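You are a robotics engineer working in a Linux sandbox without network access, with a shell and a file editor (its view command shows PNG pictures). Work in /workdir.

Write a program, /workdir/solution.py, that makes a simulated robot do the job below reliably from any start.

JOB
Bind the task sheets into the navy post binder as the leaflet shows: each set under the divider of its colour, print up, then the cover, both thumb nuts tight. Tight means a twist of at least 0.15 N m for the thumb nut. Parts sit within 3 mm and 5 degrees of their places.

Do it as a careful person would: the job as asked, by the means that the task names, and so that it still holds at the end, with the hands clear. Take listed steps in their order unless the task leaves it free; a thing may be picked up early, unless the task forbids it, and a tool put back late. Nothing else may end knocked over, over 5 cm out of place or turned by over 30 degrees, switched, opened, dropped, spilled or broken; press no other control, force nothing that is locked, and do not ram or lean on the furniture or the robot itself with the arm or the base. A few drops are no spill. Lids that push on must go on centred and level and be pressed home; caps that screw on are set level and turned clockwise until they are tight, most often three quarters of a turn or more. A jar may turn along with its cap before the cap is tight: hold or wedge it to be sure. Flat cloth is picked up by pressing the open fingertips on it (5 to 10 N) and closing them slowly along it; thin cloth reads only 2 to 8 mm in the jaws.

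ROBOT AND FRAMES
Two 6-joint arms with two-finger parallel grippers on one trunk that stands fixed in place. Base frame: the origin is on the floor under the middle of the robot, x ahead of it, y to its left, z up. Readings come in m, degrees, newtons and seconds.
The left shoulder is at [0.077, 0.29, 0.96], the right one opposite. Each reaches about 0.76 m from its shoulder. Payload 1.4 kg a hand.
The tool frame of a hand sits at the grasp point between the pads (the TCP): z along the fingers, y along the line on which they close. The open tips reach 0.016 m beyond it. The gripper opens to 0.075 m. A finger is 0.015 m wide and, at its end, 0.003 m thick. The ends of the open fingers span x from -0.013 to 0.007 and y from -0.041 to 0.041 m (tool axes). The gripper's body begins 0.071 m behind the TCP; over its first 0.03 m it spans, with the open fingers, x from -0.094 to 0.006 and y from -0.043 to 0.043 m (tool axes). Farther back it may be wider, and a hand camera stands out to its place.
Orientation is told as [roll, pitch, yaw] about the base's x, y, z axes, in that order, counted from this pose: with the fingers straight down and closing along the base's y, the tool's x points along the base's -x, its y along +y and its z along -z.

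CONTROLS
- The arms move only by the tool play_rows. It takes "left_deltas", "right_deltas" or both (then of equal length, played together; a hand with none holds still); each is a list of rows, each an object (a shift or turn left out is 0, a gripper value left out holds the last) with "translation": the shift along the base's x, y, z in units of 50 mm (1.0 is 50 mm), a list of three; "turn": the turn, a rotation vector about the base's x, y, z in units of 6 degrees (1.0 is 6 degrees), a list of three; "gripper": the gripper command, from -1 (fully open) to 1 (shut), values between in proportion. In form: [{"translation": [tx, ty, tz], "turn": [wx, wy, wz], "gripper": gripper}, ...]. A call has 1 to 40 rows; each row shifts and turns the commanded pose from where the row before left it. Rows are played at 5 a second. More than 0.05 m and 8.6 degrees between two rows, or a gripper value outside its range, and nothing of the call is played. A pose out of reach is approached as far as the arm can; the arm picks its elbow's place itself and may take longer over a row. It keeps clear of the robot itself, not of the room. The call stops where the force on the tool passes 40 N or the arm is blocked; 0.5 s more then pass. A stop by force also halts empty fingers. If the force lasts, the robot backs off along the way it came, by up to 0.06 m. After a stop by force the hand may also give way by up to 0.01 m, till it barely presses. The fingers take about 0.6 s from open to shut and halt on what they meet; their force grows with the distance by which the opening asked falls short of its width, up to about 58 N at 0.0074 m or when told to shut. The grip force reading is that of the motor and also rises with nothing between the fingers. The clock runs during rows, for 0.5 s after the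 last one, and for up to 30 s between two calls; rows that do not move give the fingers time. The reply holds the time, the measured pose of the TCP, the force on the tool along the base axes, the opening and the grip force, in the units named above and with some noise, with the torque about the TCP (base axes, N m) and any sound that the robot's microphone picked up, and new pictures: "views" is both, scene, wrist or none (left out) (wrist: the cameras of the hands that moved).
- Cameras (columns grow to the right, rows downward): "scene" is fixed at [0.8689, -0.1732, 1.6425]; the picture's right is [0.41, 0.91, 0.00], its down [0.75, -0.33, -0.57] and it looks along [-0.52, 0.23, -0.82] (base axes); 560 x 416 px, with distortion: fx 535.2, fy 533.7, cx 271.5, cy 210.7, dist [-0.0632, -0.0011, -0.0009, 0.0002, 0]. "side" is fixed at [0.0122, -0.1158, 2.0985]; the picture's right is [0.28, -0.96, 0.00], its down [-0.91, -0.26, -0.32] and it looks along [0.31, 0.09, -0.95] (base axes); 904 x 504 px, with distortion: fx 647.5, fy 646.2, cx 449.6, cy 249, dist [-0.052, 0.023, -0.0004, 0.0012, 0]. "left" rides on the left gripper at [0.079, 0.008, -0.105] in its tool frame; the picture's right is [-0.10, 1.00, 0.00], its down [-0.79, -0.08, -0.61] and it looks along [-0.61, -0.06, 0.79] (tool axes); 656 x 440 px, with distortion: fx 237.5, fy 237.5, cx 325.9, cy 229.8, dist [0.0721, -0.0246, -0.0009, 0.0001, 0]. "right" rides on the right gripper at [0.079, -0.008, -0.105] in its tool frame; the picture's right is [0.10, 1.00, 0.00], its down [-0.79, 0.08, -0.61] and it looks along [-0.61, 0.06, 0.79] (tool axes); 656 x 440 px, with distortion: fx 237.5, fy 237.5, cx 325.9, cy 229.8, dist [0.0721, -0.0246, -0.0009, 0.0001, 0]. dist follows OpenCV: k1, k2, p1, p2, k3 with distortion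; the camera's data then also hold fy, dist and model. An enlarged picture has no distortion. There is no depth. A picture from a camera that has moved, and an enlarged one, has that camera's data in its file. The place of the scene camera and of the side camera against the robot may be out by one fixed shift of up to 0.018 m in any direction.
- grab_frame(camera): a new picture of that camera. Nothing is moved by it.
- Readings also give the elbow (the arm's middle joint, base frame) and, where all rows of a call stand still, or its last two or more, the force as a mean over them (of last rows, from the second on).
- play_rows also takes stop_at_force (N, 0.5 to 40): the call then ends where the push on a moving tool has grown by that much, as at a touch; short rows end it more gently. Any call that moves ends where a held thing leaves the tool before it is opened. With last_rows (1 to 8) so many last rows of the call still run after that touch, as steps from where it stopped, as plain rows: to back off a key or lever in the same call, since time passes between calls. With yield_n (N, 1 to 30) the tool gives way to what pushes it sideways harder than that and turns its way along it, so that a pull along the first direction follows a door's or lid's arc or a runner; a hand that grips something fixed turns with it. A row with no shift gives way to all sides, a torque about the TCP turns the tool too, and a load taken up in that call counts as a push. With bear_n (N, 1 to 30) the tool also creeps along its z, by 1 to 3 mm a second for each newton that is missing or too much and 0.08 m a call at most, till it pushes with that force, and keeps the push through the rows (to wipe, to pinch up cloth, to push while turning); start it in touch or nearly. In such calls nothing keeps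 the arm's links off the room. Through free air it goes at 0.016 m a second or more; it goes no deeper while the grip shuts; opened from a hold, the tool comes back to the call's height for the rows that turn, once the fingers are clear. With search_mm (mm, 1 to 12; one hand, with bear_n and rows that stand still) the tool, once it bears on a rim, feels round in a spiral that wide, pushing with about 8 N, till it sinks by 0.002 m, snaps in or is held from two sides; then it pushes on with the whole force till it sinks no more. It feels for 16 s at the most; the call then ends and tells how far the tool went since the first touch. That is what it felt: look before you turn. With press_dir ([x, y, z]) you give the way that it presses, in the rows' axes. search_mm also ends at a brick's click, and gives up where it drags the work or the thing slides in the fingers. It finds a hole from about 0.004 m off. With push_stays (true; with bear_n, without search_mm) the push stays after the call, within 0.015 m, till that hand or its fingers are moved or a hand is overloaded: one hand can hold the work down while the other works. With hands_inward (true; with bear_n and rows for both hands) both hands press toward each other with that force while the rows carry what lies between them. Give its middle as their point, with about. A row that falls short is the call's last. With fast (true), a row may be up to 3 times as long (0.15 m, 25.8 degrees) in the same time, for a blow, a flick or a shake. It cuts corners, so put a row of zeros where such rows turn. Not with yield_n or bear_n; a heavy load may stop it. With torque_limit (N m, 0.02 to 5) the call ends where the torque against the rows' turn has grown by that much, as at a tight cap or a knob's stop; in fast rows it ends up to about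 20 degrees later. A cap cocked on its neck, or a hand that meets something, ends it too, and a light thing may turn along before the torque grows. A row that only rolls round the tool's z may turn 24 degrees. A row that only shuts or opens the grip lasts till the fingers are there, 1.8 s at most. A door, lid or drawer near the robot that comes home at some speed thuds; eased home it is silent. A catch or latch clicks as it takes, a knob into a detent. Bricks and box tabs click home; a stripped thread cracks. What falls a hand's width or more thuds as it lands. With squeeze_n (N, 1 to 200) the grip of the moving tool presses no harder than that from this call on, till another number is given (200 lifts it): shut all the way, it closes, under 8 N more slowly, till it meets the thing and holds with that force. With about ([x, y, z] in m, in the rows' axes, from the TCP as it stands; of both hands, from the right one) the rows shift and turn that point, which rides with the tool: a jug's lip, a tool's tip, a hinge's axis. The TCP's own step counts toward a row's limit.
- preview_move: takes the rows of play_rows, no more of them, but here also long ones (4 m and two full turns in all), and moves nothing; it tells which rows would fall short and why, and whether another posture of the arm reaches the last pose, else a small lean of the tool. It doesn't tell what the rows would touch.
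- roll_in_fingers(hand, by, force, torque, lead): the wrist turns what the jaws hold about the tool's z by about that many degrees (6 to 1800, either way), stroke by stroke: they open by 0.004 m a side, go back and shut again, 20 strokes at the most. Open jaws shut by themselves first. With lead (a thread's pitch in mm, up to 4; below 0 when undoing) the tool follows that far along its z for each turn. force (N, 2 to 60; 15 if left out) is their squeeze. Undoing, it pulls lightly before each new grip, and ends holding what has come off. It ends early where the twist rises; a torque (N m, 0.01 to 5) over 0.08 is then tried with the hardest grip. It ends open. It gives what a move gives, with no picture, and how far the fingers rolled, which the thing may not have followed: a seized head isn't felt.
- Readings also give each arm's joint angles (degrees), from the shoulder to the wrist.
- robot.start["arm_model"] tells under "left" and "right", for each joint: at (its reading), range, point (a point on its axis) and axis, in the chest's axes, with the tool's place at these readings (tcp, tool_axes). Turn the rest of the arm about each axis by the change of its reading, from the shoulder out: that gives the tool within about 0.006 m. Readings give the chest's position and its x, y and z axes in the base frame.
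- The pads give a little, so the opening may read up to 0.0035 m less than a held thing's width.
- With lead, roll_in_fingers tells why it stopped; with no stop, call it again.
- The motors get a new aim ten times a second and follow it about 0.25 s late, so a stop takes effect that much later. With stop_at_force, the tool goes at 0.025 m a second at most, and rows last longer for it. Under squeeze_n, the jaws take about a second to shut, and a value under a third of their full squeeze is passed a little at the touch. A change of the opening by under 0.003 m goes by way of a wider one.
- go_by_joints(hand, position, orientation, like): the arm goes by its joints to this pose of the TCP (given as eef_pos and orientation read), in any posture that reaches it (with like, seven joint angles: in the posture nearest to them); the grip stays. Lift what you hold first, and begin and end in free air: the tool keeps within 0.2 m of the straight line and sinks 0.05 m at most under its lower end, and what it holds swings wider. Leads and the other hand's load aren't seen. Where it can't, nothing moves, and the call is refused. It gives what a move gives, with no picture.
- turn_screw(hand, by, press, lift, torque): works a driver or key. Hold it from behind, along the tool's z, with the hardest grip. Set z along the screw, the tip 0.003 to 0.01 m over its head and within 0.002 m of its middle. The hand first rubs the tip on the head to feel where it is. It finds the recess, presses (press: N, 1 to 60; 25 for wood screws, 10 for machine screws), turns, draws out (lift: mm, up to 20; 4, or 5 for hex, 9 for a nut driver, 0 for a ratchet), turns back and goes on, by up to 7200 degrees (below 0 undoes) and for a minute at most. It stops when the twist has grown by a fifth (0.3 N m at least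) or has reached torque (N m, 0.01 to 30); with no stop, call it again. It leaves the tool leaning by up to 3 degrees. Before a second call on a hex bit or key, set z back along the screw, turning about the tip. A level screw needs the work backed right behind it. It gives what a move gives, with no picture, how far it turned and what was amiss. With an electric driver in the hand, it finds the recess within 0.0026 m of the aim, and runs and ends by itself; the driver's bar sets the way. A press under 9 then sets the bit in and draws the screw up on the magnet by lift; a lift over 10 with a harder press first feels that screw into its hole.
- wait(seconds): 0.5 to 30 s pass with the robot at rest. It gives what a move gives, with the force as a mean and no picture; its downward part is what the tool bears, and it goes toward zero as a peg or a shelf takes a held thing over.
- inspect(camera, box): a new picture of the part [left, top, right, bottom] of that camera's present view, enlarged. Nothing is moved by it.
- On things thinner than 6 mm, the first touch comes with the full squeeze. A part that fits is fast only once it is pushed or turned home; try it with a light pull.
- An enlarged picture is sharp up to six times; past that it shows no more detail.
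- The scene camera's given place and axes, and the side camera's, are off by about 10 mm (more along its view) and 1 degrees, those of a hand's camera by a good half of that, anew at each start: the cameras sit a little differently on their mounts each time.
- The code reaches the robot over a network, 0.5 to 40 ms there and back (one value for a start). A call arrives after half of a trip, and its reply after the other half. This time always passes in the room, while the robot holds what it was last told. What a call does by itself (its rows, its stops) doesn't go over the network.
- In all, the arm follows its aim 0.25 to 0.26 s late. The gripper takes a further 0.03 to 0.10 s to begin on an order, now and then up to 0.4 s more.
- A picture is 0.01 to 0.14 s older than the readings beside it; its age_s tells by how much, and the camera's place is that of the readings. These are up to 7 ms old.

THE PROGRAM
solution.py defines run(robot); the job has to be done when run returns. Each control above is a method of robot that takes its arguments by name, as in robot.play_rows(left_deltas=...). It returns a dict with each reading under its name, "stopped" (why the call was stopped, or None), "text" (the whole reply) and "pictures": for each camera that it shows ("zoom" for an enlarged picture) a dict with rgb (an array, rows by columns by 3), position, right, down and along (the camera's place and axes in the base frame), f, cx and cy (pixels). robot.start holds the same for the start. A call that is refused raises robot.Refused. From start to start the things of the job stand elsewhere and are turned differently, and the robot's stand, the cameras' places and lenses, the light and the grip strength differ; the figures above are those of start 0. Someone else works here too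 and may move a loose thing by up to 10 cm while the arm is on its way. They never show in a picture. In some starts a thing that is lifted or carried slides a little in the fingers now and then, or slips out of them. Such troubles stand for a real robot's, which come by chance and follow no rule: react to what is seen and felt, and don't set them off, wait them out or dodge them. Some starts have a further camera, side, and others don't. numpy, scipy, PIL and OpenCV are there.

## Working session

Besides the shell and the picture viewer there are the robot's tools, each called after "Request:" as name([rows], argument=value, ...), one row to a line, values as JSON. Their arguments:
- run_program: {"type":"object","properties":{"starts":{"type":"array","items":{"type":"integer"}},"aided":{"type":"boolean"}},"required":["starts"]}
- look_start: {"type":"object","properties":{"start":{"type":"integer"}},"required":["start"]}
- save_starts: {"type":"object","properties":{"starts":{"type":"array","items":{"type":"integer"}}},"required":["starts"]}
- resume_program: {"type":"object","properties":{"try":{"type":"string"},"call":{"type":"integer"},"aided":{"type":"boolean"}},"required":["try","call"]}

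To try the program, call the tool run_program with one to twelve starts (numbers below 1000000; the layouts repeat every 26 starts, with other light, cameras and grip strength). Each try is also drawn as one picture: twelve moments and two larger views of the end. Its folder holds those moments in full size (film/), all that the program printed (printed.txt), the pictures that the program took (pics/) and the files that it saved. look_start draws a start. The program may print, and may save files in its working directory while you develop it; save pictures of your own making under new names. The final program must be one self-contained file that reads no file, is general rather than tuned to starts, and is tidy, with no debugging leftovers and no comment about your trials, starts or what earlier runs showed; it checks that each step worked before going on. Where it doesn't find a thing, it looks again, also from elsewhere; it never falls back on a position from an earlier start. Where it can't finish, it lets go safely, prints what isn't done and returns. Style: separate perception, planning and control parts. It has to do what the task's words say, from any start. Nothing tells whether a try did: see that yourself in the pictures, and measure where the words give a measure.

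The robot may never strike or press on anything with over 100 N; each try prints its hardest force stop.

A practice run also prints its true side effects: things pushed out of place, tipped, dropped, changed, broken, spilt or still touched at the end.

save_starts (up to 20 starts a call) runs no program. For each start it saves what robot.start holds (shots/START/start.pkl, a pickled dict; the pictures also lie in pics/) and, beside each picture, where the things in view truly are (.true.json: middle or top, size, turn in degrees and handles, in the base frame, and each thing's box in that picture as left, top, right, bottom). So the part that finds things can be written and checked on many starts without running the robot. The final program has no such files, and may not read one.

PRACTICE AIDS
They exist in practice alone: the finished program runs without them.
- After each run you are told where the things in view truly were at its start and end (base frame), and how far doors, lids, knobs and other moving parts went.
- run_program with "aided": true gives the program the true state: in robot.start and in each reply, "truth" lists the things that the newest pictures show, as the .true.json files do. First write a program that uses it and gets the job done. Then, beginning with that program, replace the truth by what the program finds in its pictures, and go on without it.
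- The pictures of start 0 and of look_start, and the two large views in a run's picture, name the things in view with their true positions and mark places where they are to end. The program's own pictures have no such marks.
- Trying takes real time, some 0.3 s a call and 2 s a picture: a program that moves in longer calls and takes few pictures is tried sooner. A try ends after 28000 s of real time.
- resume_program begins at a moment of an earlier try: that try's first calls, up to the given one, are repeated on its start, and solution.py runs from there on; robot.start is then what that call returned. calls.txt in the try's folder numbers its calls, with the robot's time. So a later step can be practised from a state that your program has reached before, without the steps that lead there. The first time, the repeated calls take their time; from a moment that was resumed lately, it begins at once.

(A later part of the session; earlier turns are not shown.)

Request:
run_program(starts=[100,101,102,103,104,105,106,107,108,109,110,111])

```text
start 100: the program ran to its end; ended at 162 s after 114 calls; force stops 0; side effects: none; picture: runs/019_start100/film.png
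truly, at the start (base frame, m): navy post binder middle [0.407, 0.129, 0.767], turned -96.0 degrees; yellow task sheet set middle [0.441, -0.149, 0.83], turned -76.0 degrees; yellow divider middle [0.438, -0.241, 0.837], turned 89.0 degrees; pink task sheet set middle [0.439, -0.211, 0.83], turned -76.0 degrees; pink divider middle [0.443, -0.055, 0.837], turned 89.0 degrees; blue task sheet set middle [0.442, -0.087, 0.83], turned -76.0 degrees; blue divider middle [0.44, -0.179, 0.837], turned 89.0 degrees; navy binder cover middle [0.442, -0.118, 0.841], turned -77.0 degrees; thumb nut middle [0.305, -0.078, 0.757], turned -54.0 degrees; thumb nut middle [0.531, -0.022, 0.763], turned -85.0 degrees; desk sorter middle [0.441, -0.126, 0.776], turned -91.0 degrees; binder leaflet middle [0.667, 0.119, 0.883], turned -91.0 degrees; highlighter cap middle [0.559, -0.411, 0.759], turned 178.0 degrees; highlighter middle [0.562, -0.363, 0.759], turned 177.0 degrees; glue stick cap middle [0.59, -0.19, 0.831], turned -90.0 degrees; marker pen cap middle [0.604, -0.401, 0.759], turned 2.0 degrees
truly, at the end (base frame, m): navy post binder middle [0.427, 0.377, 0.767], turned -88.0 degrees; yellow task sheet set middle [0.426, 0.381, 0.756], turned -88.0 degrees; yellow divider middle [0.426, 0.374, 0.759], turned -88.0 degrees; pink task sheet set middle [0.415, 0.132, 0.752], turned -78.0 degrees; pink divider middle [0.443, -0.055, 0.837], turned 89.0 degrees; blue task sheet set middle [0.442, -0.087, 0.83], turned -26.0 degrees; blue divider middle [0.44, -0.179, 0.837], turned 89.0 degrees; navy binder cover middle [0.442, -0.118, 0.841], turned -17.0 degrees; thumb nut middle [0.305, -0.078, 0.757], turned -54.0 degrees; thumb nut middle [0.531, -0.022, 0.763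], turned -85.0 degrees; glue stick cap middle [0.59, -0.19, 0.831], turned -90.0 degrees; desk sorter middle [0.441, -0.126, 0.776], turned -91.0 degrees; glue stick middle [0.59, -0.19, 0.793], turned -90.0 degrees; highlighter middle [0.562, -0.363, 0.759], turned 177.0 degrees; marker pen middle [0.602, -0.353, 0.759], turned 3.0 degrees; highlighter cap middle [0.559, -0.411, 0.759], turned 178.0 degrees
Trying again: the pink task sheet set slipped out of the fingers.
           ~^^^^^^^^^^^^^^^
  File "solution.py", line 2221, in g
    r = f(self, *a, **k)
  File "solution.py", line 1802, in bind_sheet
    self.find_sheet(sheet)
    ~~~~~~~~~~~~~~~^^^^^^^
  File "solution.py", line 2221, in g
    r = f(self, *a, **k)
  File "solution.py", line 1822, in find_sheet
    raise RuntimeError(f"the {sheet.name} is lost")
RuntimeError: the pink task sheet set is lost

calls 114 clock 161.4

start 101: the program ran to its end; ended at 307 s after 237 calls; force stops 0; side effects: none; picture: runs/019_start101/film.png
truly, at the start (base frame, m): navy post binder middle [0.418, 0.257, 0.767], turned -65.0 degrees; yellow task sheet set middle [0.409, -0.092, 0.83], turned -88.0 degrees; yellow divider middle [0.413, -0.184, 0.837], turned 92.0 degrees; pink task sheet set middle [0.412, -0.154, 0.83], turned -88.0 degrees; pink divider middle [0.406, 0.002, 0.837], turned 92.0 degrees; blue task sheet set middle [0.407, -0.03, 0.83], turned -88.0 degrees; blue divider middle [0.41, -0.122, 0.837], turned 92.0 degrees; navy binder cover middle [0.408, -0.061, 0.841], turned -88.0 degrees; thumb nut middle [0.496, 0.102, 0.757], turned 3.0 degrees; thumb nut middle [0.321, 0.071, 0.76], turned -22.0 degrees; binder leaflet middle [0.68, 0.205, 0.883], turned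 -90.0 degrees; highlighter cap middle [0.56, -0.311, 0.759], turned 178.0 degrees; desk sorter middle [0.408, -0.069, 0.776], turned -88.0 degrees; highlighter middle [0.562, -0.263, 0.759], turned 177.0 degrees; marker pen cap middle [0.604, -0.301, 0.759], turned 2.0 degrees; marker pen middle [0.602, -0.253, 0.759], turned 3.0 degrees
truly, at the end (base frame, m): navy post binder middle [0.436, 0.374, 0.767], turned -105.0 degrees; yellow task sheet set middle [0.436, 0.378, 0.756], turned -105.0 degrees; yellow divider middle [0.434, 0.371, 0.759], turned -105.0 degrees; pink task sheet set middle [0.436, 0.378, 0.763], turned -105.0 degrees; pink divider middle [0.434, 0.371, 0.766], turned -105.0 degrees; blue task sheet set middle [0.407, -0.03, 0.83], turned -87.0 degrees; blue divider middle [0.41, -0.122, 0.837], turned 92.0 degrees; navy binder cover middle [0.408, -0.061, 0.841], turned -87.0 degrees; thumb nut middle [0.496, 0.102, 0.757], turned 3.0 degrees; thumb nut middle [0.321, 0.071, 0.76], turned -22.0 degrees; highlighter cap middle [0.56, -0.311, 0.759], turned 178.0 degrees; highlighter middle [0.562, -0.263, 0.759], turned 177.0 degrees; marker pen cap middle [0.604, -0.301, 0.759], turned 2.0 degrees
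Trying again: the pink divider does not lie flat.
Trying again: a pose is out of the right arm's reach.
Trying again: a pose is out of the right arm's reach.
Trying again: a pose is out of the right arm's reach.
Trying again: a pose is out of the right arm's reach.
Stopped: a pose is out of the right arm's reach.
Not done: the blue task sheet set is not bound; the blue divider is not bound; the navy binder cover is not bound; the nut of post 1 is not tight; the nut of post 2 is not tight.
calls 237 clock 307.0

start 102: the program ran to its end; ended at 356 s after 255 calls; force stops 0; side effects: none; picture: runs/019_start102/film.png
truly, at the start (base frame, m): navy post binder middle [0.427, 0.241, 0.767], turned -124.0 degrees; yellow task sheet set middle [0.447, -0.118, 0.83], turned -98.0 degrees; yellow divider middle [0.443, -0.21, 0.837], turned 88.0 degrees; pink task sheet set middle [0.444, -0.18, 0.83], turned -98.0 degrees; pink divider middle [0.45, -0.024, 0.837], turned 88.0 degrees; blue task sheet set middle [0.449, -0.056, 0.83], turned -98.0 degrees; blue divider middle [0.445, -0.148, 0.837], turned 88.0 degrees; navy binder cover middle [0.448, -0.087, 0.841], turned -97.0 degrees; thumb nut middle [0.34, 0.019, 0.76], turned -153.0 degrees; thumb nut middle [0.496, -0.284, 0.757], turned -73.0 degrees; desk sorter middle [0.447, -0.095, 0.776], turned -92.0 degrees; highlighter cap middle [0.559, -0.361, 0.759], turned 178.0 degrees; binder leaflet middle [0.68, 0.155, 0.883], turned -90.0 degrees; highlighter middle [0.562, -0.313, 0.759], turned 177.0 degrees; glue stick cap middle [0.59, -0.14, 0.831], turned -90.0 degrees; marker pen cap middle [0.604, -0.351, 0.759], turned 2.0 degrees
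truly, at the end (base frame, m): navy post binder middle [0.432, 0.381, 0.767], turned -104.0 degrees; yellow task sheet set middle [0.432, 0.385, 0.756], turned -104.0 degrees; yellow divider middle [0.431, 0.378, 0.759], turned -104.0 degrees; pink task sheet set middle [0.433, 0.385, 0.763], turned -104.0 degrees; pink divider middle [0.431, 0.378, 0.766], turned -104.0 degrees; blue task sheet set middle [0.432, 0.386, 0.769], turned -104.0 degrees; blue divider middle [0.431, 0.378, 0.772], turned -104.0 degrees; navy binder cover middle [0.431, 0.38, 0.775], turned -104.0 degrees; thumb nut middle [0.34, 0.019, 0.76], turned -153.0 degrees; thumb nut middle [0.496, -0.284, 0.757], turned -73.0 degrees; highlighter cap middle [0.559, -0.361, 0.759], turned 178.0 degrees; highlighter middle [0.562, -0.313, 0.759], turned 177.0 degrees; marker pen cap middle [0.604, -0.351, 0.759], turned 2.0 degrees; marker pen middle [0.602, -0.303, 0.759], turned 3.0 degrees; desk sorter middle [0.447, -0.095, 0.776], turned -92.0 degrees
Trying again: a thumb nut lies out of reach.
Trying again: a thumb nut lies out of reach.
Trying again: a thumb nut lies out of reach.
Trying again: a thumb nut lies out of reach.
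Trying again: a thumb nut lies out of reach.
Stopped: a thumb nut lies out of reach.
Not done: the nut of post 1 is not tight; the nut of post 2 is not tight.
calls 255 clock 355.9

start 103: the program ran to its end; ended at 397 s after 287 calls; force stops 0; side effects: none; picture: runs/019_start103/film.png
truly, at the start (base frame, m): navy post binder middle [0.377, 0.227, 0.767], turned -94.0 degrees; yellow task sheet set middle [0.383, -0.047, 0.83], turned -86.0 degrees; yellow divider middle [0.39, -0.139, 0.837], turned 94.0 degrees; pink task sheet set middle [0.388, -0.109, 0.83], turned -86.0 degrees; pink divider middle [0.377, 0.047, 0.837], turned 94.0 degrees; blue task sheet set middle [0.379, 0.015, 0.83], turned -86.0 degrees; blue divider middle [0.385, -0.077, 0.837], turned 94.0 degrees; navy binder cover middle [0.381, -0.016, 0.841], turned -86.0 degrees; thumb nut middle [0.244, 0.089, 0.757], turned 158.0 degrees; thumb nut middle [0.363, -0.226, 0.757], turned -176.0 degrees; desk sorter middle [0.382, -0.024, 0.776], turned -86.0 degrees; highlighter cap middle [0.509, -0.311, 0.759], turned 178.0 degrees; binder leaflet middle [0.63, 0.205, 0.883], turned -90.0 degrees; glue stick cap middle [0.54, -0.09, 0.831], turned -90.0 degrees; highlighter middle [0.512, -0.263, 0.759], turned 177.0 degrees; glue stick middle [0.54, -0.09, 0.793], turned -90.0 degrees
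truly, at the end (base frame, m): navy post binder middle [0.402, 0.376, 0.767], turned -104.0 degrees; yellow task sheet set middle [0.403, 0.382, 0.756], turned -104.0 degrees; yellow divider middle [0.401, 0.374, 0.759], turned -104.0 degrees; pink task sheet set middle [0.403, 0.381, 0.763], turned -104.0 degrees; pink divider middle [0.401, 0.374, 0.766], turned -104.0 degrees; blue task sheet set middle [0.402, 0.381, 0.769], turned -104.0 degrees; blue divider middle [0.4, 0.374, 0.774], turned -104.0 degrees; navy binder cover middle [0.381, -0.016, 0.841], turned -86.0 degrees; thumb nut middle [0.244, 0.089, 0.757], turned 158.0 degrees; thumb nut middle [0.363, -0.226, 0.757], turned -176.0 degrees; binder leaflet middle [0.63, 0.205, 0.883], turned -90.0 degrees; highlighter cap middle [0.509, -0.311, 0.759], turned 178.0 degrees; highlighter middle [0.512, -0.263, 0.759], turned 177.0 degrees; marker pen cap middle [0.554, -0.301, 0.759], turned 2.0 degrees; marker pen middle [0.552, -0.253, 0.759], turned 3.0 degrees; number 7 TASK UPDATE-labelled sheet middle [0.742, 0.584, 0.752], its own corners [[0.597, 0.693, 0.751], [0.591, 0.483, 0.751], [0.888, 0.475, 0.751], [0.894, 0.685, 0.752]], 100% lying open
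truly, parts that move: stapler arm turns from 0 (shut) to 9 (open) degrees: -0 at the start, -0 to -0 on the way, -0 at the end
Trying again: the blue divider does not lie flat.
Trying again: a pose is out of the right arm's reach.
Trying again: a pose is out of the right arm's reach.
Trying again: a pose is out of the right arm's reach.
Trying again: a pose is out of the right arm's reach.
Stopped: a pose is out of the right arm's reach.
Not done: the navy binder cover is not bound; the nut of post 1 is not tight; the nut of post 2 is not tight.
calls 287 clock 397.0

start 104: the program ran to its end; ended at 309 s after 234 calls; force stops 0; side effects: none; picture: runs/019_start104/film.png
truly, at the start (base frame, m): navy post binder middle [0.425, 0.195, 0.767], turned 83.0 degrees; yellow task sheet set middle [0.42, -0.123, 0.83], turned -86.0 degrees; yellow divider middle [0.42, -0.215, 0.837], turned 90.0 degrees; pink task sheet set middle [0.42, -0.185, 0.83], turned -85.0 degrees; pink divider middle [0.42, -0.029, 0.837], turned 90.0 degrees; blue task sheet set middle [0.42, -0.061, 0.83], turned -89.0 degrees; blue divider middle [0.42, -0.153, 0.837], turned 90.0 degrees; navy binder cover middle [0.42, -0.092, 0.841], turned -85.0 degrees; thumb nut middle [0.507, 0.045, 0.758], turned 148.0 degrees; thumb nut middle [0.454, -0.306, 0.757], turned -38.0 degrees; desk sorter middle [0.42, -0.1, 0.776], turned -90.0 degrees; binder leaflet middle [0.68, 0.155, 0.883], turned -90.0 degrees; highlighter cap middle [0.559, -0.361, 0.759], turned 178.0 degrees; glue stick cap middle [0.59, -0.14, 0.831], turned -90.0 degrees; highlighter middle [0.562, -0.313, 0.759], turned 177.0 degrees; glue stick middle [0.59, -0.14, 0.793], turned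 -90.0 degrees
truly, at the end (base frame, m): navy post binder middle [0.43, 0.419, 0.767], turned -89.0 degrees; yellow task sheet set middle [0.429, 0.424, 0.756], turned -89.0 degrees; yellow divider middle [0.43, 0.416, 0.759], turned -89.0 degrees; pink task sheet set middle [0.43, 0.424, 0.763], turned -90.0 degrees; pink divider middle [0.43, 0.417, 0.766], turned -89.0 degrees; blue task sheet set middle [0.43, 0.424, 0.769], turned -89.0 degrees; blue divider middle [0.42, -0.153, 0.837], turned 90.0 degrees; navy binder cover middle [0.42, -0.092, 0.841], turned -82.0 degrees; thumb nut middle [0.507, 0.045, 0.758], turned 148.0 degrees; thumb nut middle [0.454, -0.306, 0.757], turned -38.0 degrees; highlighter cap middle [0.559, -0.361, 0.759], turned 178.0 degrees; highlighter middle [0.562, -0.313, 0.759], turned 177.0 degrees; marker pen cap middle [0.604, -0.351, 0.759], turned 2.0 degrees; desk sorter middle [0.42, -0.1, 0.776], turned -90.0 degrees; marker pen middle [0.602, -0.303, 0.759], turned 3.0 degrees; glue stick cap middle [0.59, -0.14, 0.831], turned -90.0 degrees
Trying again: the blue task sheet set lies beside the posts.
Trying again: the blue task sheet set lies beside the posts.
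Trying again: the blue task sheet set lies beside the posts.
Trying again: the blue task sheet set lies beside the posts.
Trying again: the blue task sheet set lies beside the posts.
Stopped: the blue task sheet set lies beside the posts.
Not done: the blue divider is not bound; the navy binder cover is not bound; the nut of post 1 is not tight; the nut of post 2 is not tight.
calls 234 clock 309.1

start 105: the program ran to its end; ended at 787 s after 606 calls; force stops 0; side effects: binder nut1 is still touched; picture: runs/019_start105/film.png
truly, at the start (base frame, m): navy post binder middle [0.464, 0.311, 0.767], turned -19.0 degrees; yellow task sheet set middle [0.47, -0.073, 0.83], turned -90.0 degrees; yellow divider middle [0.47, -0.165, 0.837], turned 90.0 degrees; pink task sheet set middle [0.47, -0.135, 0.83], turned -90.0 degrees; pink divider middle [0.47, 0.021, 0.837], turned 90.0 degrees; blue task sheet set middle [0.47, -0.011, 0.83], turned -90.0 degrees; blue divider middle [0.47, -0.103, 0.837], turned 90.0 degrees; navy binder cover middle [0.47, -0.042, 0.841], turned -90.0 degrees; thumb nut middle [0.369, 0.121, 0.757], turned -147.0 degrees; thumb nut middle [0.516, -0.236, 0.757], turned 114.0 degrees; desk sorter middle [0.47, -0.05, 0.776], turned -90.0 degrees; binder leaflet middle [0.706, 0.219, 0.883], turned -89.0 degrees; highlighter cap middle [0.61, -0.311, 0.759], turned 178.0 degrees; highlighter middle [0.612, -0.263, 0.759], turned 177.0 degrees; marker pen cap middle [0.654, -0.301, 0.759], turned 2.0 degrees
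truly, at the end (base frame, m): navy post binder middle [0.469, 0.42, 0.767], turned -102.0 degrees; yellow task sheet set middle [0.469, 0.425, 0.756], turned -102.0 degrees; yellow divider middle [0.468, 0.418, 0.759], turned -102.0 degrees; pink task sheet set middle [0.469, 0.425, 0.763], turned -102.0 degrees; pink divider middle [0.468, 0.418, 0.766], turned -102.0 degrees; navy binder cover middle [0.468, 0.42, 0.775], turned -102.0 degrees; thumb nut middle [0.522, 0.478, 0.783], turned -45.0 degrees; thumb nut middle [0.271, -0.424, 1.021], turned -157.0 degrees; highlighter cap middle [0.61, -0.311, 0.759], turned 178.0 degrees
truly, parts that move: stapler arm turns from 0 (shut) to 9 (open) degrees: -0 at the start, -0 to -0 on the way, -0 at the end
Trying again: the thumb nut does not get tight.
Trying again: there is no place to set a nut down.
Trying again: there is no place to set a nut down.
Trying again: there is no place to set a nut down.
Trying again: there is no place to set a nut down.
Trying again: there is no place to set a nut down.
Stopped: there is no place to set a nut down.
Not done: the nut of post 1 is not tight.
calls 606 clock 786.9

start 106: the program ran to its end; ended at 1007 s after 740 calls; force stops 0; side effects: none; picture: runs/019_start106/film.png
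truly, at the start (base frame, m): navy post binder middle [0.424, 0.223, 0.767], turned 160.0 degrees; yellow task sheet set middle [0.413, -0.12, 0.83], turned -75.0 degrees; yellow divider middle [0.414, -0.212, 0.837], turned 90.0 degrees; pink task sheet set middle [0.413, -0.182, 0.83], turned -75.0 degrees; pink divider middle [0.413, -0.026, 0.837], turned 90.0 degrees; blue task sheet set middle [0.413, -0.058, 0.83], turned -75.0 degrees; blue divider middle [0.413, -0.15, 0.837], turned 90.0 degrees; navy binder cover middle [0.413, -0.089, 0.841], turned -76.0 degrees; thumb nut middle [0.497, 0.005, 0.763], turned -168.0 degrees; thumb nut middle [0.345, -0.268, 0.757], turned 48.0 degrees; highlighter cap middle [0.559, -0.361, 0.759], turned 178.0 degrees; desk sorter middle [0.413, -0.097, 0.776], turned -90.0 degrees; highlighter middle [0.562, -0.313, 0.759], turned 177.0 degrees; marker pen cap middle [0.604, -0.351, 0.759], turned 2.0 degrees; binder leaflet middle [0.672, 0.172, 0.883], turned -90.0 degrees; marker pen middle [0.602, -0.303, 0.759], turned 3.0 degrees
truly, at the end (base frame, m): navy post binder middle [0.408, 0.434, 0.767], turned -100.0 degrees; yellow task sheet set middle [0.408, 0.439, 0.756], turned -100.0 degrees; yellow divider middle [0.407, 0.432, 0.759], turned -100.0 degrees; pink task sheet set middle [0.408, 0.439, 0.763], turned -100.0 degrees; pink divider middle [0.407, 0.432, 0.766], turned -100.0 degrees; navy binder cover middle [0.407, 0.434, 0.775], turned -100.0 degrees; thumb nut middle [0.459, 0.493, 0.783], turned -161.0 degrees; thumb nut middle [0.38, 0.507, 0.783], turned 103.0 degrees; highlighter cap middle [0.559, -0.361, 0.759], turned 178.0 degrees; highlighter middle [0.562, -0.313, 0.759],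 turned 177.0 degrees; marker pen cap middle [0.604, -0.351, 0.759], turned 2.0 degrees; desk sorter middle [0.413, -0.097, 0.776], turned -90.0 degrees; marker pen middle [0.602, -0.303, 0.759], turned 3.0 degrees
truly, parts that move: stapler arm turns from 0 (shut) to 9 (open) degrees: -0 at the start, -0 to -0 on the way, -0 at the end
Trying again: the thumb nut does not get tight.
The binder is complete.
calls 740 clock 1006.6

start 107: the program ran to its end; ended at 925 s after 673 calls; force stops 0; side effects: none; picture: runs/019_start107/film.png
truly, at the start (base frame, m): navy post binder middle [0.427, 0.25, 0.767], turned 60.0 degrees; yellow task sheet set middle [0.42, -0.123, 0.83], turned -90.0 degrees; yellow divider middle [0.42, -0.215, 0.837], turned 90.0 degrees; pink task sheet set middle [0.42, -0.185, 0.83], turned -90.0 degrees; pink divider middle [0.42, -0.029, 0.837], turned 90.0 degrees; blue task sheet set middle [0.42, -0.061, 0.83], turned -90.0 degrees; blue divider middle [0.42, -0.153, 0.837], turned 90.0 degrees; navy binder cover middle [0.42, -0.092, 0.841], turned -90.0 degrees; thumb nut middle [0.434, 0.078, 0.757], turned 8.0 degrees; thumb nut middle [0.285, -0.001, 0.757], turned -65.0 degrees; highlighter cap middle [0.559, -0.361, 0.759], turned 178.0 degrees; desk sorter middle [0.42, -0.1, 0.776], turned -90.0 degrees; highlighter middle [0.562, -0.313, 0.759], turned 177.0 degrees; marker pen cap middle [0.604, -0.351, 0.759], turned 2.0 degrees; binder leaflet middle [0.68, 0.155, 0.883], turned -90.0 degrees; marker pen middle [0.602, -0.303, 0.759], turned 3.0 degrees
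truly, at the end (base frame, m): navy post binder middle [0.428, 0.426, 0.767], turned -99.0 degrees; yellow task sheet set middle [0.428, 0.43, 0.756], turned -99.0 degrees; yellow divider middle [0.427, 0.424, 0.759], turned -99.0 degrees; pink task sheet set middle [0.428, 0.431, 0.763], turned -99.0 degrees; pink divider middle [0.428, 0.424, 0.766], turned -99.0 degrees; blue task sheet set middle [0.428, 0.431, 0.769], turned -99.0 degrees; blue divider middle [0.427, 0.424, 0.772], turned -99.0 degrees; navy binder cover middle [0.428, 0.426, 0.775], turned -99.0 degrees; thumb nut middle [0.479, 0.485, 0.783], turned 101.0 degrees; thumb nut middle [0.4, 0.498, 0.783], turned -1.0 degrees; highlighter cap middle [0.559, -0.361, 0.759], turned 178.0 degrees; highlighter middle [0.562, -0.313, 0.759], turned 177.0 degrees; marker pen cap middle [0.604, -0.351, 0.759], turned 2.0 degrees; desk sorter middle [0.42, -0.1, 0.776], turned -90.0 degrees; marker pen middle [0.602, -0.303, 0.759], turned 3.0 degrees
truly, parts that move: stapler arm turns from 0 (shut) to 9 (open) degrees: -0 at the start, -0 to -0 on the way, -0 at the end
Trying again: the thumb nut does not get tight.
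The binder is complete.
calls 673 clock 925.3

start 108: the program ran to its end; ended at 885 s after 680 calls; force stops 0; side effects: binder nut0 is still touched; picture: runs/019_start108/film.png
truly, at the start (base frame, m): navy post binder middle [0.466, 0.132, 0.767], turned 103.0 degrees; yellow task sheet set middle [0.457, -0.191, 0.83], turned -106.0 degrees; yellow divider middle [0.465, -0.282, 0.837], turned 95.0 degrees; pink task sheet set middle [0.462, -0.253, 0.83], turned -106.0 degrees; pink divider middle [0.449, -0.097, 0.837], turned 95.0 degrees; blue task sheet set middle [0.451, -0.129, 0.83], turned -106.0 degrees; blue divider middle [0.46, -0.22, 0.837], turned 95.0 degrees; navy binder cover middle [0.454, -0.16, 0.841], turned -105.0 degrees; thumb nut middle [0.358, -0.076, 0.763], turned -72.0 degrees; thumb nut middle [0.375, -0.031, 0.758], turned 6.0 degrees; desk sorter middle [0.455, -0.168, 0.776], turned -85.0 degrees; highlighter cap middle [0.609, -0.411, 0.759], turned 178.0 degrees
truly, at the end (base frame, m): navy post binder middle [0.342, 0.572, 0.943], turned -43.0 degrees; yellow task sheet set middle [0.332, 0.574, 0.938], turned -43.0 degrees; yellow divider middle [0.339, 0.57, 0.936], turned -43.0 degrees; pink task sheet set middle [0.336, 0.574, 0.943], turned -43.0 degrees; pink divider middle [0.343, 0.57, 0.941], turned -43.0 degrees; blue task sheet set middle [0.341, 0.574, 0.947], turned -43.0 degrees; blue divider middle [0.347, 0.57, 0.946], turned -43.0 degrees; navy binder cover middle [0.348, 0.572, 0.949], turned -43.0 degrees; thumb nut middle [0.298, 0.576, 1.011], turned -75.0 degrees; thumb nut middle [0.329, 0.643, 0.978], turned 173.0 degrees; desk sorter middle [0.455, -0.167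, 0.776], turned -85.0 degrees; highlighter cap middle [0.609, -0.411, 0.759], turned 178.0 degrees
truly, parts that move: stapler arm turns from 0 (shut) to 9 (open) degrees: -0 at the start, -0 to -0 on the way, -0 at the end
Trying again: the thumb nut does not get tight.
Trying again: the binder is not to be found.
Trying again: the binder is not to be found.
Trying again: the left hand has no room to turn the thumb nut.
Trying again: the left hand has no room to turn the thumb nut.
Trying again: the left hand has no room to turn the thumb nut.
Stopped: the left hand has no room to turn the thumb nut.
Not done: the nut of post 1 is not tight.
calls 680 clock 885.4

start 109: the program ran to its end; ended at 100 s after 88 calls; force stops 0; side effects: none; picture: runs/019_start109/film.png
truly, at the start (base frame, m): navy post binder middle [0.476, 0.157, 0.767], turned -112.0 degrees; yellow task sheet set middle [0.458, -0.253, 0.83], turned -85.0 degrees; yellow divider middle [0.448, -0.344, 0.837], turned 83.0 degrees; pink task sheet set middle [0.451, -0.315, 0.83], turned -85.0 degrees; pink divider middle [0.47, -0.159, 0.837], turned 83.0 degrees; blue task sheet set middle [0.466, -0.191, 0.83], turned -85.0 degrees; blue divider middle [0.455, -0.283, 0.837], turned 83.0 degrees; navy binder cover middle [0.462, -0.222, 0.841], turned -85.0 degrees; thumb nut middle [0.453, -0.043, 0.757], turned -73.0 degrees; thumb nut middle [0.544, -0.115, 0.763], turned 179.0 degrees; desk sorter middle [0.461, -0.23, 0.776], turned -97.0 degrees; highlighter cap middle [0.609, -0.461, 0.759], turned 178.0 degrees
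truly, at the end (base frame, m): navy post binder middle [0.476, 0.157, 0.767], turned -112.0 degrees; yellow task sheet set middle [0.458, -0.253, 0.83], turned -85.0 degrees; yellow divider middle [0.448, -0.344, 0.837], turned 83.0 degrees; pink task sheet set middle [0.451, -0.315, 0.83], turned -85.0 degrees; pink divider middle [0.47, -0.159, 0.837], turned 83.0 degrees; blue task sheet set middle [0.466, -0.191, 0.83], turned -85.0 degrees; blue divider middle [0.455, -0.283, 0.837], turned 83.0 degrees; navy binder cover middle [0.462, -0.222, 0.841], turned -85.0 degrees; thumb nut middle [0.453, -0.043, 0.757], turned -73.0 degrees; thumb nut middle [0.544, -0.115, 0.763], turned 179.0 degrees; desk sorter middle [0.461, -0.23, 0.776], turned -97.0 degrees; highlighter cap middle [0.609, -0.461, 0.759], turned 178.0 degrees; highlighter middle [0.612, -0.413, 0.759], turned 177.0 degrees; glue stick cap middle [0.64, -0.24, 0.831], turned -90.0 degrees
Trying again: the fingers missed the post.
Trying again: the fingers missed the post.
Trying again: the fingers missed the post.
Trying again: the fingers missed the post.
Trying again: the fingers missed the post.
Stopped: the fingers missed the post.
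Not done: the yellow task sheet set is not bound; the yellow divider is not bound; the pink task sheet set is not bound; the pink divider is not bound; the blue task sheet set is not bound; the blue divider is not bound; the navy binder cover is not bound; the nut of post 1 is not tight; the nut of post 2 is not tight.
calls 88 clock 100.5

start 110: the program ran to its end; ended at 814 s after 618 calls; force stops 0; side effects: binder nut1 is still touched; picture: runs/019_start110/film.png
truly, at the start (base frame, m): navy post binder middle [0.407, 0.198, 0.767], turned 168.0 degrees; yellow task sheet set middle [0.436, -0.127, 0.83], turned -91.0 degrees; yellow divider middle [0.434, -0.219, 0.837], turned 89.0 degrees; pink task sheet set middle [0.435, -0.189, 0.83], turned -91.0 degrees; pink divider middle [0.438, -0.033, 0.837], turned 89.0 degrees; blue task sheet set middle [0.437, -0.065, 0.83], turned -91.0 degrees; blue divider middle [0.435, -0.157, 0.837], turned 89.0 degrees; navy binder cover middle [0.437, -0.096, 0.841], turned -91.0 degrees; thumb nut middle [0.3, -0.051, 0.757], turned -4.0 degrees; thumb nut middle [0.398, -0.391, 0.757], turned -100.0 degrees; desk sorter middle [0.437, -0.104, 0.776], turned -91.0 degrees; highlighter cap middle [0.559, -0.411, 0.759], turned 178.0 degrees; highlighter middle [0.562, -0.363, 0.759], turned 177.0 degrees; marker pen cap middle [0.604, -0.401, 0.759], turned 2.0 degrees; marker pen middle [0.602, -0.353, 0.759], turned 3.0 degrees; binder leaflet middle [0.675, 0.11, 0.883], turned -90.0 degrees
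truly, at the end (base frame, m): navy post binder middle [0.35, 0.567, 0.947], turned -42.0 degrees; yellow task sheet set middle [0.339, 0.569, 0.942], turned -42.0 degrees; yellow divider middle [0.346, 0.564, 0.94], turned -42.0 degrees; pink task sheet set middle [0.344, 0.568, 0.946], turned -42.0 degrees; pink divider middle [0.351, 0.565, 0.944], turned -42.0 degrees; blue task sheet set middle [0.349, 0.568, 0.951], turned -42.0 degrees; blue divider middle [0.355, 0.565, 0.949], turned -42.0 degrees; navy binder cover middle [0.356, 0.566, 0.952], turned -42.0 degrees; thumb nut middle [0.336, 0.637, 0.981], turned 175.0 degrees; thumb nut middle [0.31, 0.57, 1.016], turned -107.0 degrees; highlighter cap middle [0.559, -0.411, 0.759], turned 178.0 degrees; highlighter middle [0.562, -0.363, 0.759], turned 177.0 degrees; marker pen cap middle [0.604, -0.401, 0.759], turned 2.0 degrees
truly, parts that move: stapler arm turns from 0 (shut) to 9 (open) degrees: -0 at the start, -0 to -0 on the way, -0 at the end
Trying again: the thumb nut does not get tight.
Trying again: the binder is not to be found.
Trying again: the left hand has no room to turn the thumb nut.
Trying again: the left hand has no room to turn the thumb nut.
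Trying again: the left hand has no room to turn the thumb nut.
Trying again: the left hand has no room to turn the thumb nut.
Stopped: the left hand has no room to turn the thumb nut.
Not done: the nut of post 1 is not tight.
calls 618 clock 813.7

start 111: the program ran to its end; ended at 963 s after 693 calls; force stops 0; side effects: none; picture: runs/019_start111/film.png
truly, at the start (base frame, m): navy post binder middle [0.379, 0.25, 0.767], turned 66.0 degrees; yellow task sheet set middle [0.372, -0.129, 0.83], turned -90.0 degrees; yellow divider middle [0.373, -0.221, 0.837], turned 90.0 degrees; pink task sheet set middle [0.373, -0.191, 0.83], turned -90.0 degrees; pink divider middle [0.372, -0.035, 0.837], turned 90.0 degrees; blue task sheet set middle [0.372, -0.067, 0.83], turned -90.0 degrees; blue divider middle [0.372, -0.159, 0.837], turned 90.0 degrees; navy binder cover middle [0.372, -0.098, 0.841], turned -90.0 degrees; thumb nut middle [0.458, 0.08, 0.757], turned 65.0 degrees; thumb nut middle [0.227, 0.092, 0.757], turned 112.0 degrees; highlighter cap middle [0.509, -0.361, 0.759], turned 178.0 degrees; highlighter middle [0.512, -0.313, 0.759], turned 177.0 degrees; marker pen cap middle [0.554, -0.351, 0.759], turned 2.0 degrees; binder leaflet middle [0.63, 0.155, 0.883], turned -90.0 degrees; desk sorter middle [0.372, -0.106, 0.776], turned -90.0 degrees; marker pen middle [0.552, -0.303, 0.759], turned 3.0 degrees
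truly, at the end (base frame, m): navy post binder middle [0.385, 0.472, 0.767], turned -100.0 degrees; yellow task sheet set middle [0.386, 0.477, 0.756], turned -100.0 degrees; yellow divider middle [0.384, 0.47, 0.759], turned -100.0 degrees; pink task sheet set middle [0.385, 0.477, 0.763], turned -100.0 degrees; pink divider middle [0.384, 0.47, 0.766], turned -100.0 degrees; blue task sheet set middle [0.385, 0.477, 0.769], turned -100.0 degrees; blue divider middle [0.384, 0.47, 0.772], turned -100.0 degrees; navy binder cover middle [0.385, 0.472, 0.775], turned -100.0 degrees; thumb nut middle [0.357, 0.545, 0.783], turned -112.0 degrees; thumb nut middle [0.436, 0.532, 0.783], turned -83.0 degrees; highlighter cap middle [0.509, -0.361, 0.759], turned 178.0 degrees; highlighter middle [0.512, -0.313, 0.759], turned 177.0 degrees; marker pen cap middle [0.554, -0.351, 0.759], turned 2.0 degrees; marker pen middle [0.552, -0.303, 0.759], turned 3.0 degrees; desk sorter middle [0.372, -0.106, 0.776], turned -90.0 degrees; glue stick cap middle [0.54, -0.14, 0.831], turned -90.0 degrees
truly, parts that move: stapler arm turns from 0 (shut) to 9 (open) degrees: -0 at the start, -0 to -0 on the way, -0 at the end
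Trying again: the yellow divider is not where it was.
Trying again: the thumb nut does not get tight.
The binder is complete.
calls 693 clock 963.3
```

```bash
cd /workdir; awk '/> fasten/{f=1} f' runs/019_start107/log.txt | grep -v "> look_at\|= True $\|let_nut_go\|> shut" | cut -c1-200 | sed -n '1,75p'
```

```text
 253  350.6  > fasten 1
 253  350.6   > fetch_nut
 253  350.6    > find_nut
 253  350.6     = thumb nut 2 
 253  350.6    > pick_nut left thumb nut 2 .
 257  355.4     m75 left thumb nut 2: True 0.89 194 d [-0.7 -2.2 -0.2 -0.3  0.  -0.1]
 260  357.1     m76 left thumb nut 2: True 0.89 194 d [ 0.1 -1.6  1.1 -0.4  0.  -0. ]
 264  360.9      = True left 23.1
 267  362.2     m77 left thumb nut 2: True 0.95 142 d [-0.3 -0.   0.3 -0.3  0.2 -0. ]
 267  362.2    = thumb nut 2 
 267  362.2   snap seat_nut
 267  362.2   > seat_nut thumb nut 2 1
 271  368.1    m78 left thumb nut 2: True 0.98 140 d [ 0.1  0.  -0.2  0.1 -0.1  0. ]
 271  368.1    m79 left navy binder cover: True 0.87 226 d [-2.9 -4.5 -1.8  0.8 -0.3 -0.2]
 271  368.1    m80 left binder: True 0.92 87 d [-0.3 -0.6 -0.1 -0.1  0.1  0.1]
 272  369.4    nut [-0.5 -0.7  5.6] F [0.9, -0.2, 1.9] T [0.0, 0.07, 0.04]
 273  370.1    nut [-0.7 -1.1  1.5] F [3.7, 1.2, 0.1] T [0.01, 0.06, -0.04]
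 274  370.8    nut [-0.6 -0.9  1.5] F [1.7, 0.5, -1.1] T [0.02, -0.03, 0.0]
 275  371.5    nut [ 0.  -0.4  1.3] F [0.4, -0.2, -0.8] T [0.02, -0.02, 0.05]
 276  372.2    nut [0.1 1.5 0.1] F [-0.5, 0.4, 0.9] T [-0.04, 0.02, 0.0]
 277  372.9    nut [-0.  -0.5  0.1] F [-2.9, -2.3, -0.6] T [0.0, -0.01, 0.02]
 278  373.6    nut [-0.3 -0.2 -1.8] F [-6.4, -2.6, 1.1] T [-0.01, -0.01, 0.02]
 279  374.3    nut [ 0.8 -0.3 -3.3] F [0.4, 0.0, 2.1] T [-0.04, 0.03, 0.02]
 281  374.3    m81 left thumb nut 2: True 0.92 140 d [-0.2 -0.   0.2  0.3  0.1  0. ]
 281  374.3    m82 left navy binder cover: True 1.00 125 d [ 0.6  0.3 -1.1 -0.2 -0.3 -0.2]
 281  374.3    nut [ 0.  -0.4 -2.2] F [0.4, 0.0, 2.1] T [-0.04, 0.03, 0.02]
 281  374.3    > stroke thumb nut 2 . [0.486, 0.441, 0.789]
 284  376.3    m83 left thumb nut 2: True 0.95 140 d [ 0.   0.  -0.   0.  -0.4  0. ]
 284  376.3    m84 left navy binder cover: True 0.92 172 d [-0.8 -2.7 -1.1 -0.1 -0.3 -0. ]
 284  376.3    nut [-0.1  0.2 -3.8] F [-9.2, -3.9, -3.4] T [-0.02, -0.1, 0.08]
 284  376.3     nut [-0.1  0.2 -3.8] F [-9.2, -3.9, -3.4] T [-0.02, -0.1, 0.08]
 285  377.8   snap tighten
 285  377.8   > tighten 1
 287  379.5    m85 left navy binder cover: True 1.00 98 d [ 0.2 -0.7 -1.1  0.  -0.3  0.4]
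 287  379.5    m86 left thumb nut 2: True 0.95 97 d [ 0.1 -0.1  0.1  0.7  0.5 -0. ]
 289  381.3     = True left 22.0
 289  381.3    > stroke thumb nut 2 . [0.485, 0.442, 0.788]
 290  383.2     nut [-0.   0.  -3.8] F [-5.2, -1.5, -0.4] T [-0.07, 0.0, 0.07]
 293  386.1    m87 left navy binder cover: True 1.00 97 d [ 0.2 -0.8 -0.9  0.  -0.1  0.3]
 293  386.1    m88 left thumb nut 2: True 0.96 97 d [ 0.1 -0.3 -0.1  0.7  0.8 -0. ]
 295  387.8     = True left 22.0
 295  387.8    > stroke thumb nut 2 . [0.485, 0.442, 0.788]
 296  389.8     nut [-0. -0. -4.] F [-3.9, -0.1, 0.5] T [-0.08, 0.24, 0.07]
 299  392.6    m89 left navy binder cover: True 1.00 97 d [ 0.1 -0.1 -0.9 -0.1 -0.3 -0.2]
 299  392.6    m90 left thumb nut 2: True 0.89 97 d [-0.1  0.1 -0.1 -0.1 -0.3  0. ]
 301  394.4     = True left 21.7
 301  394.4    > stroke thumb nut 2 . [0.485, 0.442, 0.788]
 302  396.7     nut [ 0.  0. -4.] F [8.7, 4.1, 0.5] T [-0.01, 0.41, 0.08]
 305  399.5    m91 left navy binder cover: True 1.00 98 d [ 0.2 -0.4 -0.8 -0.  -0.3  0.3]
 305  399.5    m92 left thumb nut 2: True 0.95 97 d [ 0.   0.1  0.2  0.3 -0.1 -0. ]
 308  402.0     = True left 22.0
 308  402.0    > stroke thumb nut 2 . [0.485, 0.442, 0.788]
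 309  403.9     nut [ 0.  0. -4.] F [-7.9, -3.3, 0.4] T [-0.07, -0.03, 0.07]
 312  406.8    m93 left navy binder cover: True 1.00 98 d [-0.9 -1.8 -0.6 -0.1 -0.1  0.5]
 312  406.8    m94 left thumb nut 2: True 0.92 97 d [ 0.1 -0.1  0.   0.3 -0.4 -0. ]
 314  408.8     = True left 22.0
 314  408.8    > stroke thumb nut 2 . [0.485, 0.442, 0.788]
 315  410.8     nut [ 0. -0. -4.] F [-7.7, -3.2, 0.6] T [-0.05, 0.18, 0.08]
 318  413.6    m95 left navy binder cover: True 1.00 96 d [ 0.1  0.4 -0.6 -0.  -0.2  0.1]
 318  413.6    m96 left thumb nut 2: True 0.98 97 d [ 0.5  0.2 -0.1  0.5  0.1 -0.1]
 321  416.1     = True left 22.0
 321  416.1    > stroke thumb nut 2 . [0.485, 0.442, 0.788]
 322  418.0     nut [ 0.1  0.1 -4.3] F [-9.2, -3.6, 0.5] T [0.11, -0.1, 0.08]
 325  420.9    m97 left navy binder cover: True 1.00 97 d [-0.1 -1.  -0.3 -0.1 -0.2 -0. ]
 325  420.9    m98 left thumb nut 2: True 0.92 97 d [-0.3  0.  -0.1  0.4 -0.2  0. ]
 327  422.6     = True left 22.0
 327  422.6    > stroke thumb nut 2 . [0.485, 0.442, 0.788]
 328  425.0     nut [-0.   0.  -4.3] F [-11.2, -4.9, -0.2] T [0.03, -0.1, 0.06]
 331  427.9    m99 left navy binder cover: True 1.00 99 d [-1.7 -2.5 -0.5 -0.1 -0.2  0.8]
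 331  427.9    m100 left thumb nut 2: True 0.92 97 d [-0.1 -0.1 -0.   0.4 -0.2  0. ]
 333  429.7     = True left 22.0
 333  429.7    > stroke thumb nut 2 . [0.485, 0.442, 0.788]
 334  432.0     nut [ 0.   0.  -4.3] F [-9.0, -4.2, 0.6] T [0.04, -0.16, 0.07]
 337  435.1    m101 left navy binder cover: True 1.00 97 d [ 1.  -0.4  0.2 -0.   0.   0.3]
 337  435.1    m102 left thumb nut 2: True 0.93 97 d [-0.1 -0.1 -0.2  0.5  0.7  0. ]
```

```bash
cd /workdir; awk '/> fasten/{f=1} f' runs/019_start107/log.txt | grep "STOP\| nut \[\|> tighten\|PRINT\|> fasten\|SOUND" | cut -c1-150 | sed 's/stopped in row//; s/(left hand)//' | sed -n '14,110p'
```

```text
 290  383.2     nut [-0.   0.  -3.8] F [-5.2, -1.5, -0.4] T [-0.07, 0.0, 0.07]
 296  389.8     nut [-0. -0. -4.] F [-3.9, -0.1, 0.5] T [-0.08, 0.24, 0.07]
 302  396.7     nut [ 0.  0. -4.] F [8.7, 4.1, 0.5] T [-0.01, 0.41, 0.08]
 309  403.9     nut [ 0.  0. -4.] F [-7.9, -3.3, 0.4] T [-0.07, -0.03, 0.07]
 315  410.8     nut [ 0. -0. -4.] F [-7.7, -3.2, 0.6] T [-0.05, 0.18, 0.08]
 322  418.0     nut [ 0.1  0.1 -4.3] F [-9.2, -3.6, 0.5] T [0.11, -0.1, 0.08]
 328  425.0     nut [-0.   0.  -4.3] F [-11.2, -4.9, -0.2] T [0.03, -0.1, 0.06]
 334  432.0     nut [ 0.   0.  -4.3] F [-9.0, -4.2, 0.6] T [0.04, -0.16, 0.07]
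 340  438.8     nut [-0.1  0.  -4.4] F [-6.8, -0.7, 0.0] T [-0.18, 0.2, 0.04]
 346  445.8     nut [-0.   0.1 -4.3] F [-10.7, -3.3, -0.4] T [0.07, -0.12, 0.07]
 355  455.2     nut [-0.  -0.1 -4.6] F [-6.8, -2.8, -1.1] T [-0.16, 0.24, 0.11]
 362  462.5     nut [-0.  -0.  -4.8] F [-8.2, -2.4, 0.1] T [-0.03, 0.22, 0.07]
 368  469.4     nut [-0.   0.1 -4.9] F [-8.8, -4.2, -0.4] T [-0.03, 0.18, 0.05]
 377  478.3     nut [ 0.  0. -5.] F [-8.5, -3.2, 1.0] T [-0.04, 0.04, 0.08]
 383  485.3     nut [-0.  0. -5.] F [-8.9, -4.9, -0.6] T [-0.07, 0.16, 0.1]
 391  494.2     nut [ 0.1 -0.  -5.2] F [9.0, 3.7, -0.4] T [0.07, 0.37, 0.05]
 397  502.3     nut [ 0.1 -0.1 -5.4] F [-5.7, -2.6, -1.0] T [-0.05, 0.21, 0.09]
 403  510.9     nut [ 0.   0.  -5.5] F [-9.1, -4.2, 0.4] T [0.0, 0.17, 0.08]
 409  519.9     nut [-0.  -0.  -5.7] F [9.3, 4.0, 0.4] T [0.05, 0.55, 0.09]
 415  528.3     nut [-0.   0.  -5.8] F [-9.6, -4.1, -0.1] T [0.1, 0.14, 0.11]
 422  536.8     nut [-0. -0. -6.] F [-10.3, -5.8, 0.3] T [0.01, 0.11, 0.11]
 431  546.7     nut [-0.   0.  -6.2] F [-8.9, -4.1, 0.5] T [0.02, 0.23, 0.06]
 437  554.6     nut [-0. -0. -6.] F [-10.2, -4.2, 0.1] T [0.02, -0.18, 0.09]
 445  564.2     nut [ 0.   0.1 -6.3] F [-10.4, -4.4, 0.6] T [0.16, 0.02, 0.06]
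 446  565.1  PRINT Trying again: the thumb nut does not get tight.
 448  567.4  > fasten 1
 448  567.4   > tighten 1
 457  579.8     nut [-0.1  0.  -6.3] F [-2.1, -0.7, 0.1] T [0.03, -0.08, 0.11]
 465  590.0     nut [-0.   0.  -6.5] F [-8.0, -4.4, 0.0] T [0.19, -0.02, 0.12]
 471  597.8     nut [ 0.   0.  -6.8] F [-7.2, -2.8, 0.0] T [0.01, 0.36, 0.08]
 480  608.5     nut [-0.1  0.  -6.9] F [9.2, 2.8, 1.5] T [0.07, 0.34, 0.06]
 487  618.0     nut [-0.   0.1 -6.8] F [-9.1, -3.5, -0.1] T [-0.02, 0.13, 0.11]
 494  626.6     nut [-0.1  0.1 -7. ] F [-11.6, -4.0, 1.4] T [0.09, -0.2, 0.1]
 500  634.4     nut [-0.1 -0.1 -7.5] F [-9.4, -3.3, -0.1] T [0.06, 0.06, 0.1]
 506  642.3     nut [-0.   0.1 -7.5] F [-7.4, -3.4, -0.3] T [0.04, 0.33, 0.06]
 512  650.1     nut [ 0.   0.  -7.7] F [-9.0, -4.1, 0.6] T [0.05, 0.0, 0.1]
 518  658.4     nut [-0.  0. -8.] F [-8.7, -3.2, -0.3] T [0.0, 0.15, 0.06]
 524  667.3     nut [-0.  -0.  -8.2] F [-10.0, -3.8, -0.3] T [-0.03, 0.14, 0.09]
 533  679.0     nut [-0.   0.  -8.2] F [-11.1, -3.9, -0.3] T [-0.05, 0.06, 0.22]
 539  686.8     STOP play_rows  5 : the torque grew by the amount asked; the commanded pose is now the measured one
 539  686.8     nut [-0.   0.  -8.2] F [6.4, 3.6, 1.1] T [-0.09, 0.25, -0.11]
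 541  688.4    nut [-0.   0.2 -8.2] F [0.2, 0.8, 0.6] T [0.0, 0.0, -0.03]
 542  690.1  > fasten 0
 560  709.0    nut [-0.  -0.1  7.8] F [-1.1, 0.0, 2.8] T [-0.04, 0.03, -0.03]
 561  709.7    nut [0.6 0.6 6.1] F [-0.8, 0.8, 1.2] T [-0.03, -0.02, -0.02]
 562  710.4    nut [0.5 1.  2.5] F [0.1, 0.0, 1.3] T [-0.03, 0.03, -0.06]
 563  711.1    nut [-0.5 -0.   1.8] F [0.6, 0.3, 1.3] T [-0.05, 0.02, 0.0]
 564  711.9    nut [-0.2  0.2 -0.5] F [-0.7, 0.3, 1.7] T [-0.03, 0.01, -0.04]
 565  712.6    nut [-0.2 -0.9 -2.6] F [-2.6, -1.7, 1.7] T [-0.02, -0.02, -0.04]
 566  713.3    nut [-0.7 -0.6 -3.9] F [-2.7, -1.3, 3.3] T [0.01, -0.02, 0.02]
 568  713.3    nut [-0.5 -0.7 -3.9] F [-2.7, -1.3, 3.3] T [0.01, -0.02, 0.02]
 571  718.7    nut [ 0.6  0.4 -3.4] F [6.1, -0.7, 7.7] T [-0.08, 0.21, 0.08]
 571  718.7     nut [ 0.6  0.4 -3.4] F [6.1, -0.7, 7.7] T [-0.08, 0.21, 0.08]
 572  720.1   > tighten 0
 577  734.1     nut [ 0.1 -0.  -3.5] F [3.7, 1.3, 0.0] T [0.19, -0.38, 0.07]
 585  750.2     nut [ 0.  -0.  -3.9] F [3.6, -0.3, 3.6] T [-0.05, 0.07, 0.11]
 591  765.9     nut [-0.   0.  -4.2] F [4.2, 2.4, 0.5] T [-0.08, 0.13, 0.11]
 598  782.5     nut [-0.   0.  -4.6] F [4.6, 2.7, 1.0] T [-0.02, 0.13, 0.07]
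 607  799.4     nut [ 0.  0. -5.] F [6.4, 1.9, 0.6] T [-0.1, 0.33, 0.08]
 615  816.8     nut [-0.   0.  -5.4] F [3.7, 1.4, 0.0] T [0.34, -0.39, 0.08]
 622  832.4     nut [-0.1  0.  -5.6] F [6.1, 3.2, 1.7] T [-0.16, 0.39, 0.12]
 628  848.0     nut [-0.1  0.1 -6.2] F [2.7, -0.1, 1.5] T [0.23, -0.42, 0.07]
 635  864.2     nut [-0.  -0.  -6.5] F [6.9, 3.6, 0.1] T [-0.17, 0.49, 0.11]
 643  881.5     nut [-0.1  0.  -6.9] F [4.5, 1.6, 0.5] T [-0.06, 0.02, 0.05]
 649  894.0     STOP play_rows  8 : the torque grew by the amount asked; the commanded pose is now the measured one
 649  894.0     nut [-0.   0.  -7.4] F [4.1, 3.5, 1.5] T [-0.01, 0.01, -0.1]
 656  901.1     STOP play_rows  3 : the torque grew by the amount asked; the commanded pose is now the measured one
 656  901.1     nut [ 0.  -0.1 -7.5] F [4.8, 3.3, 0.2] T [0.06, 0.1, -0.06]
 658  902.4    nut [-0.1 -0.  -7.5] F [-0.1, 0.0, -0.6] T [0.02, -0.02, -0.02]
 659  904.1  > fasten 1
 659  904.1   > tighten 1
 666  911.4     STOP play_rows  3 : the torque grew by the amount asked; the commanded pose is now the measured one
 666  911.4     nut [ 0.   0.1 -7.9] F [5.4, 3.1, 0.5] T [-0.1, 0.21, -0.09]
 668  912.7    nut [ 0.1  0.1 -7.5] F [0.3, -0.1, 0.0] T [0.02, -0.03, 0.02]
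 673  925.3  PRINT The binder is complete.
```

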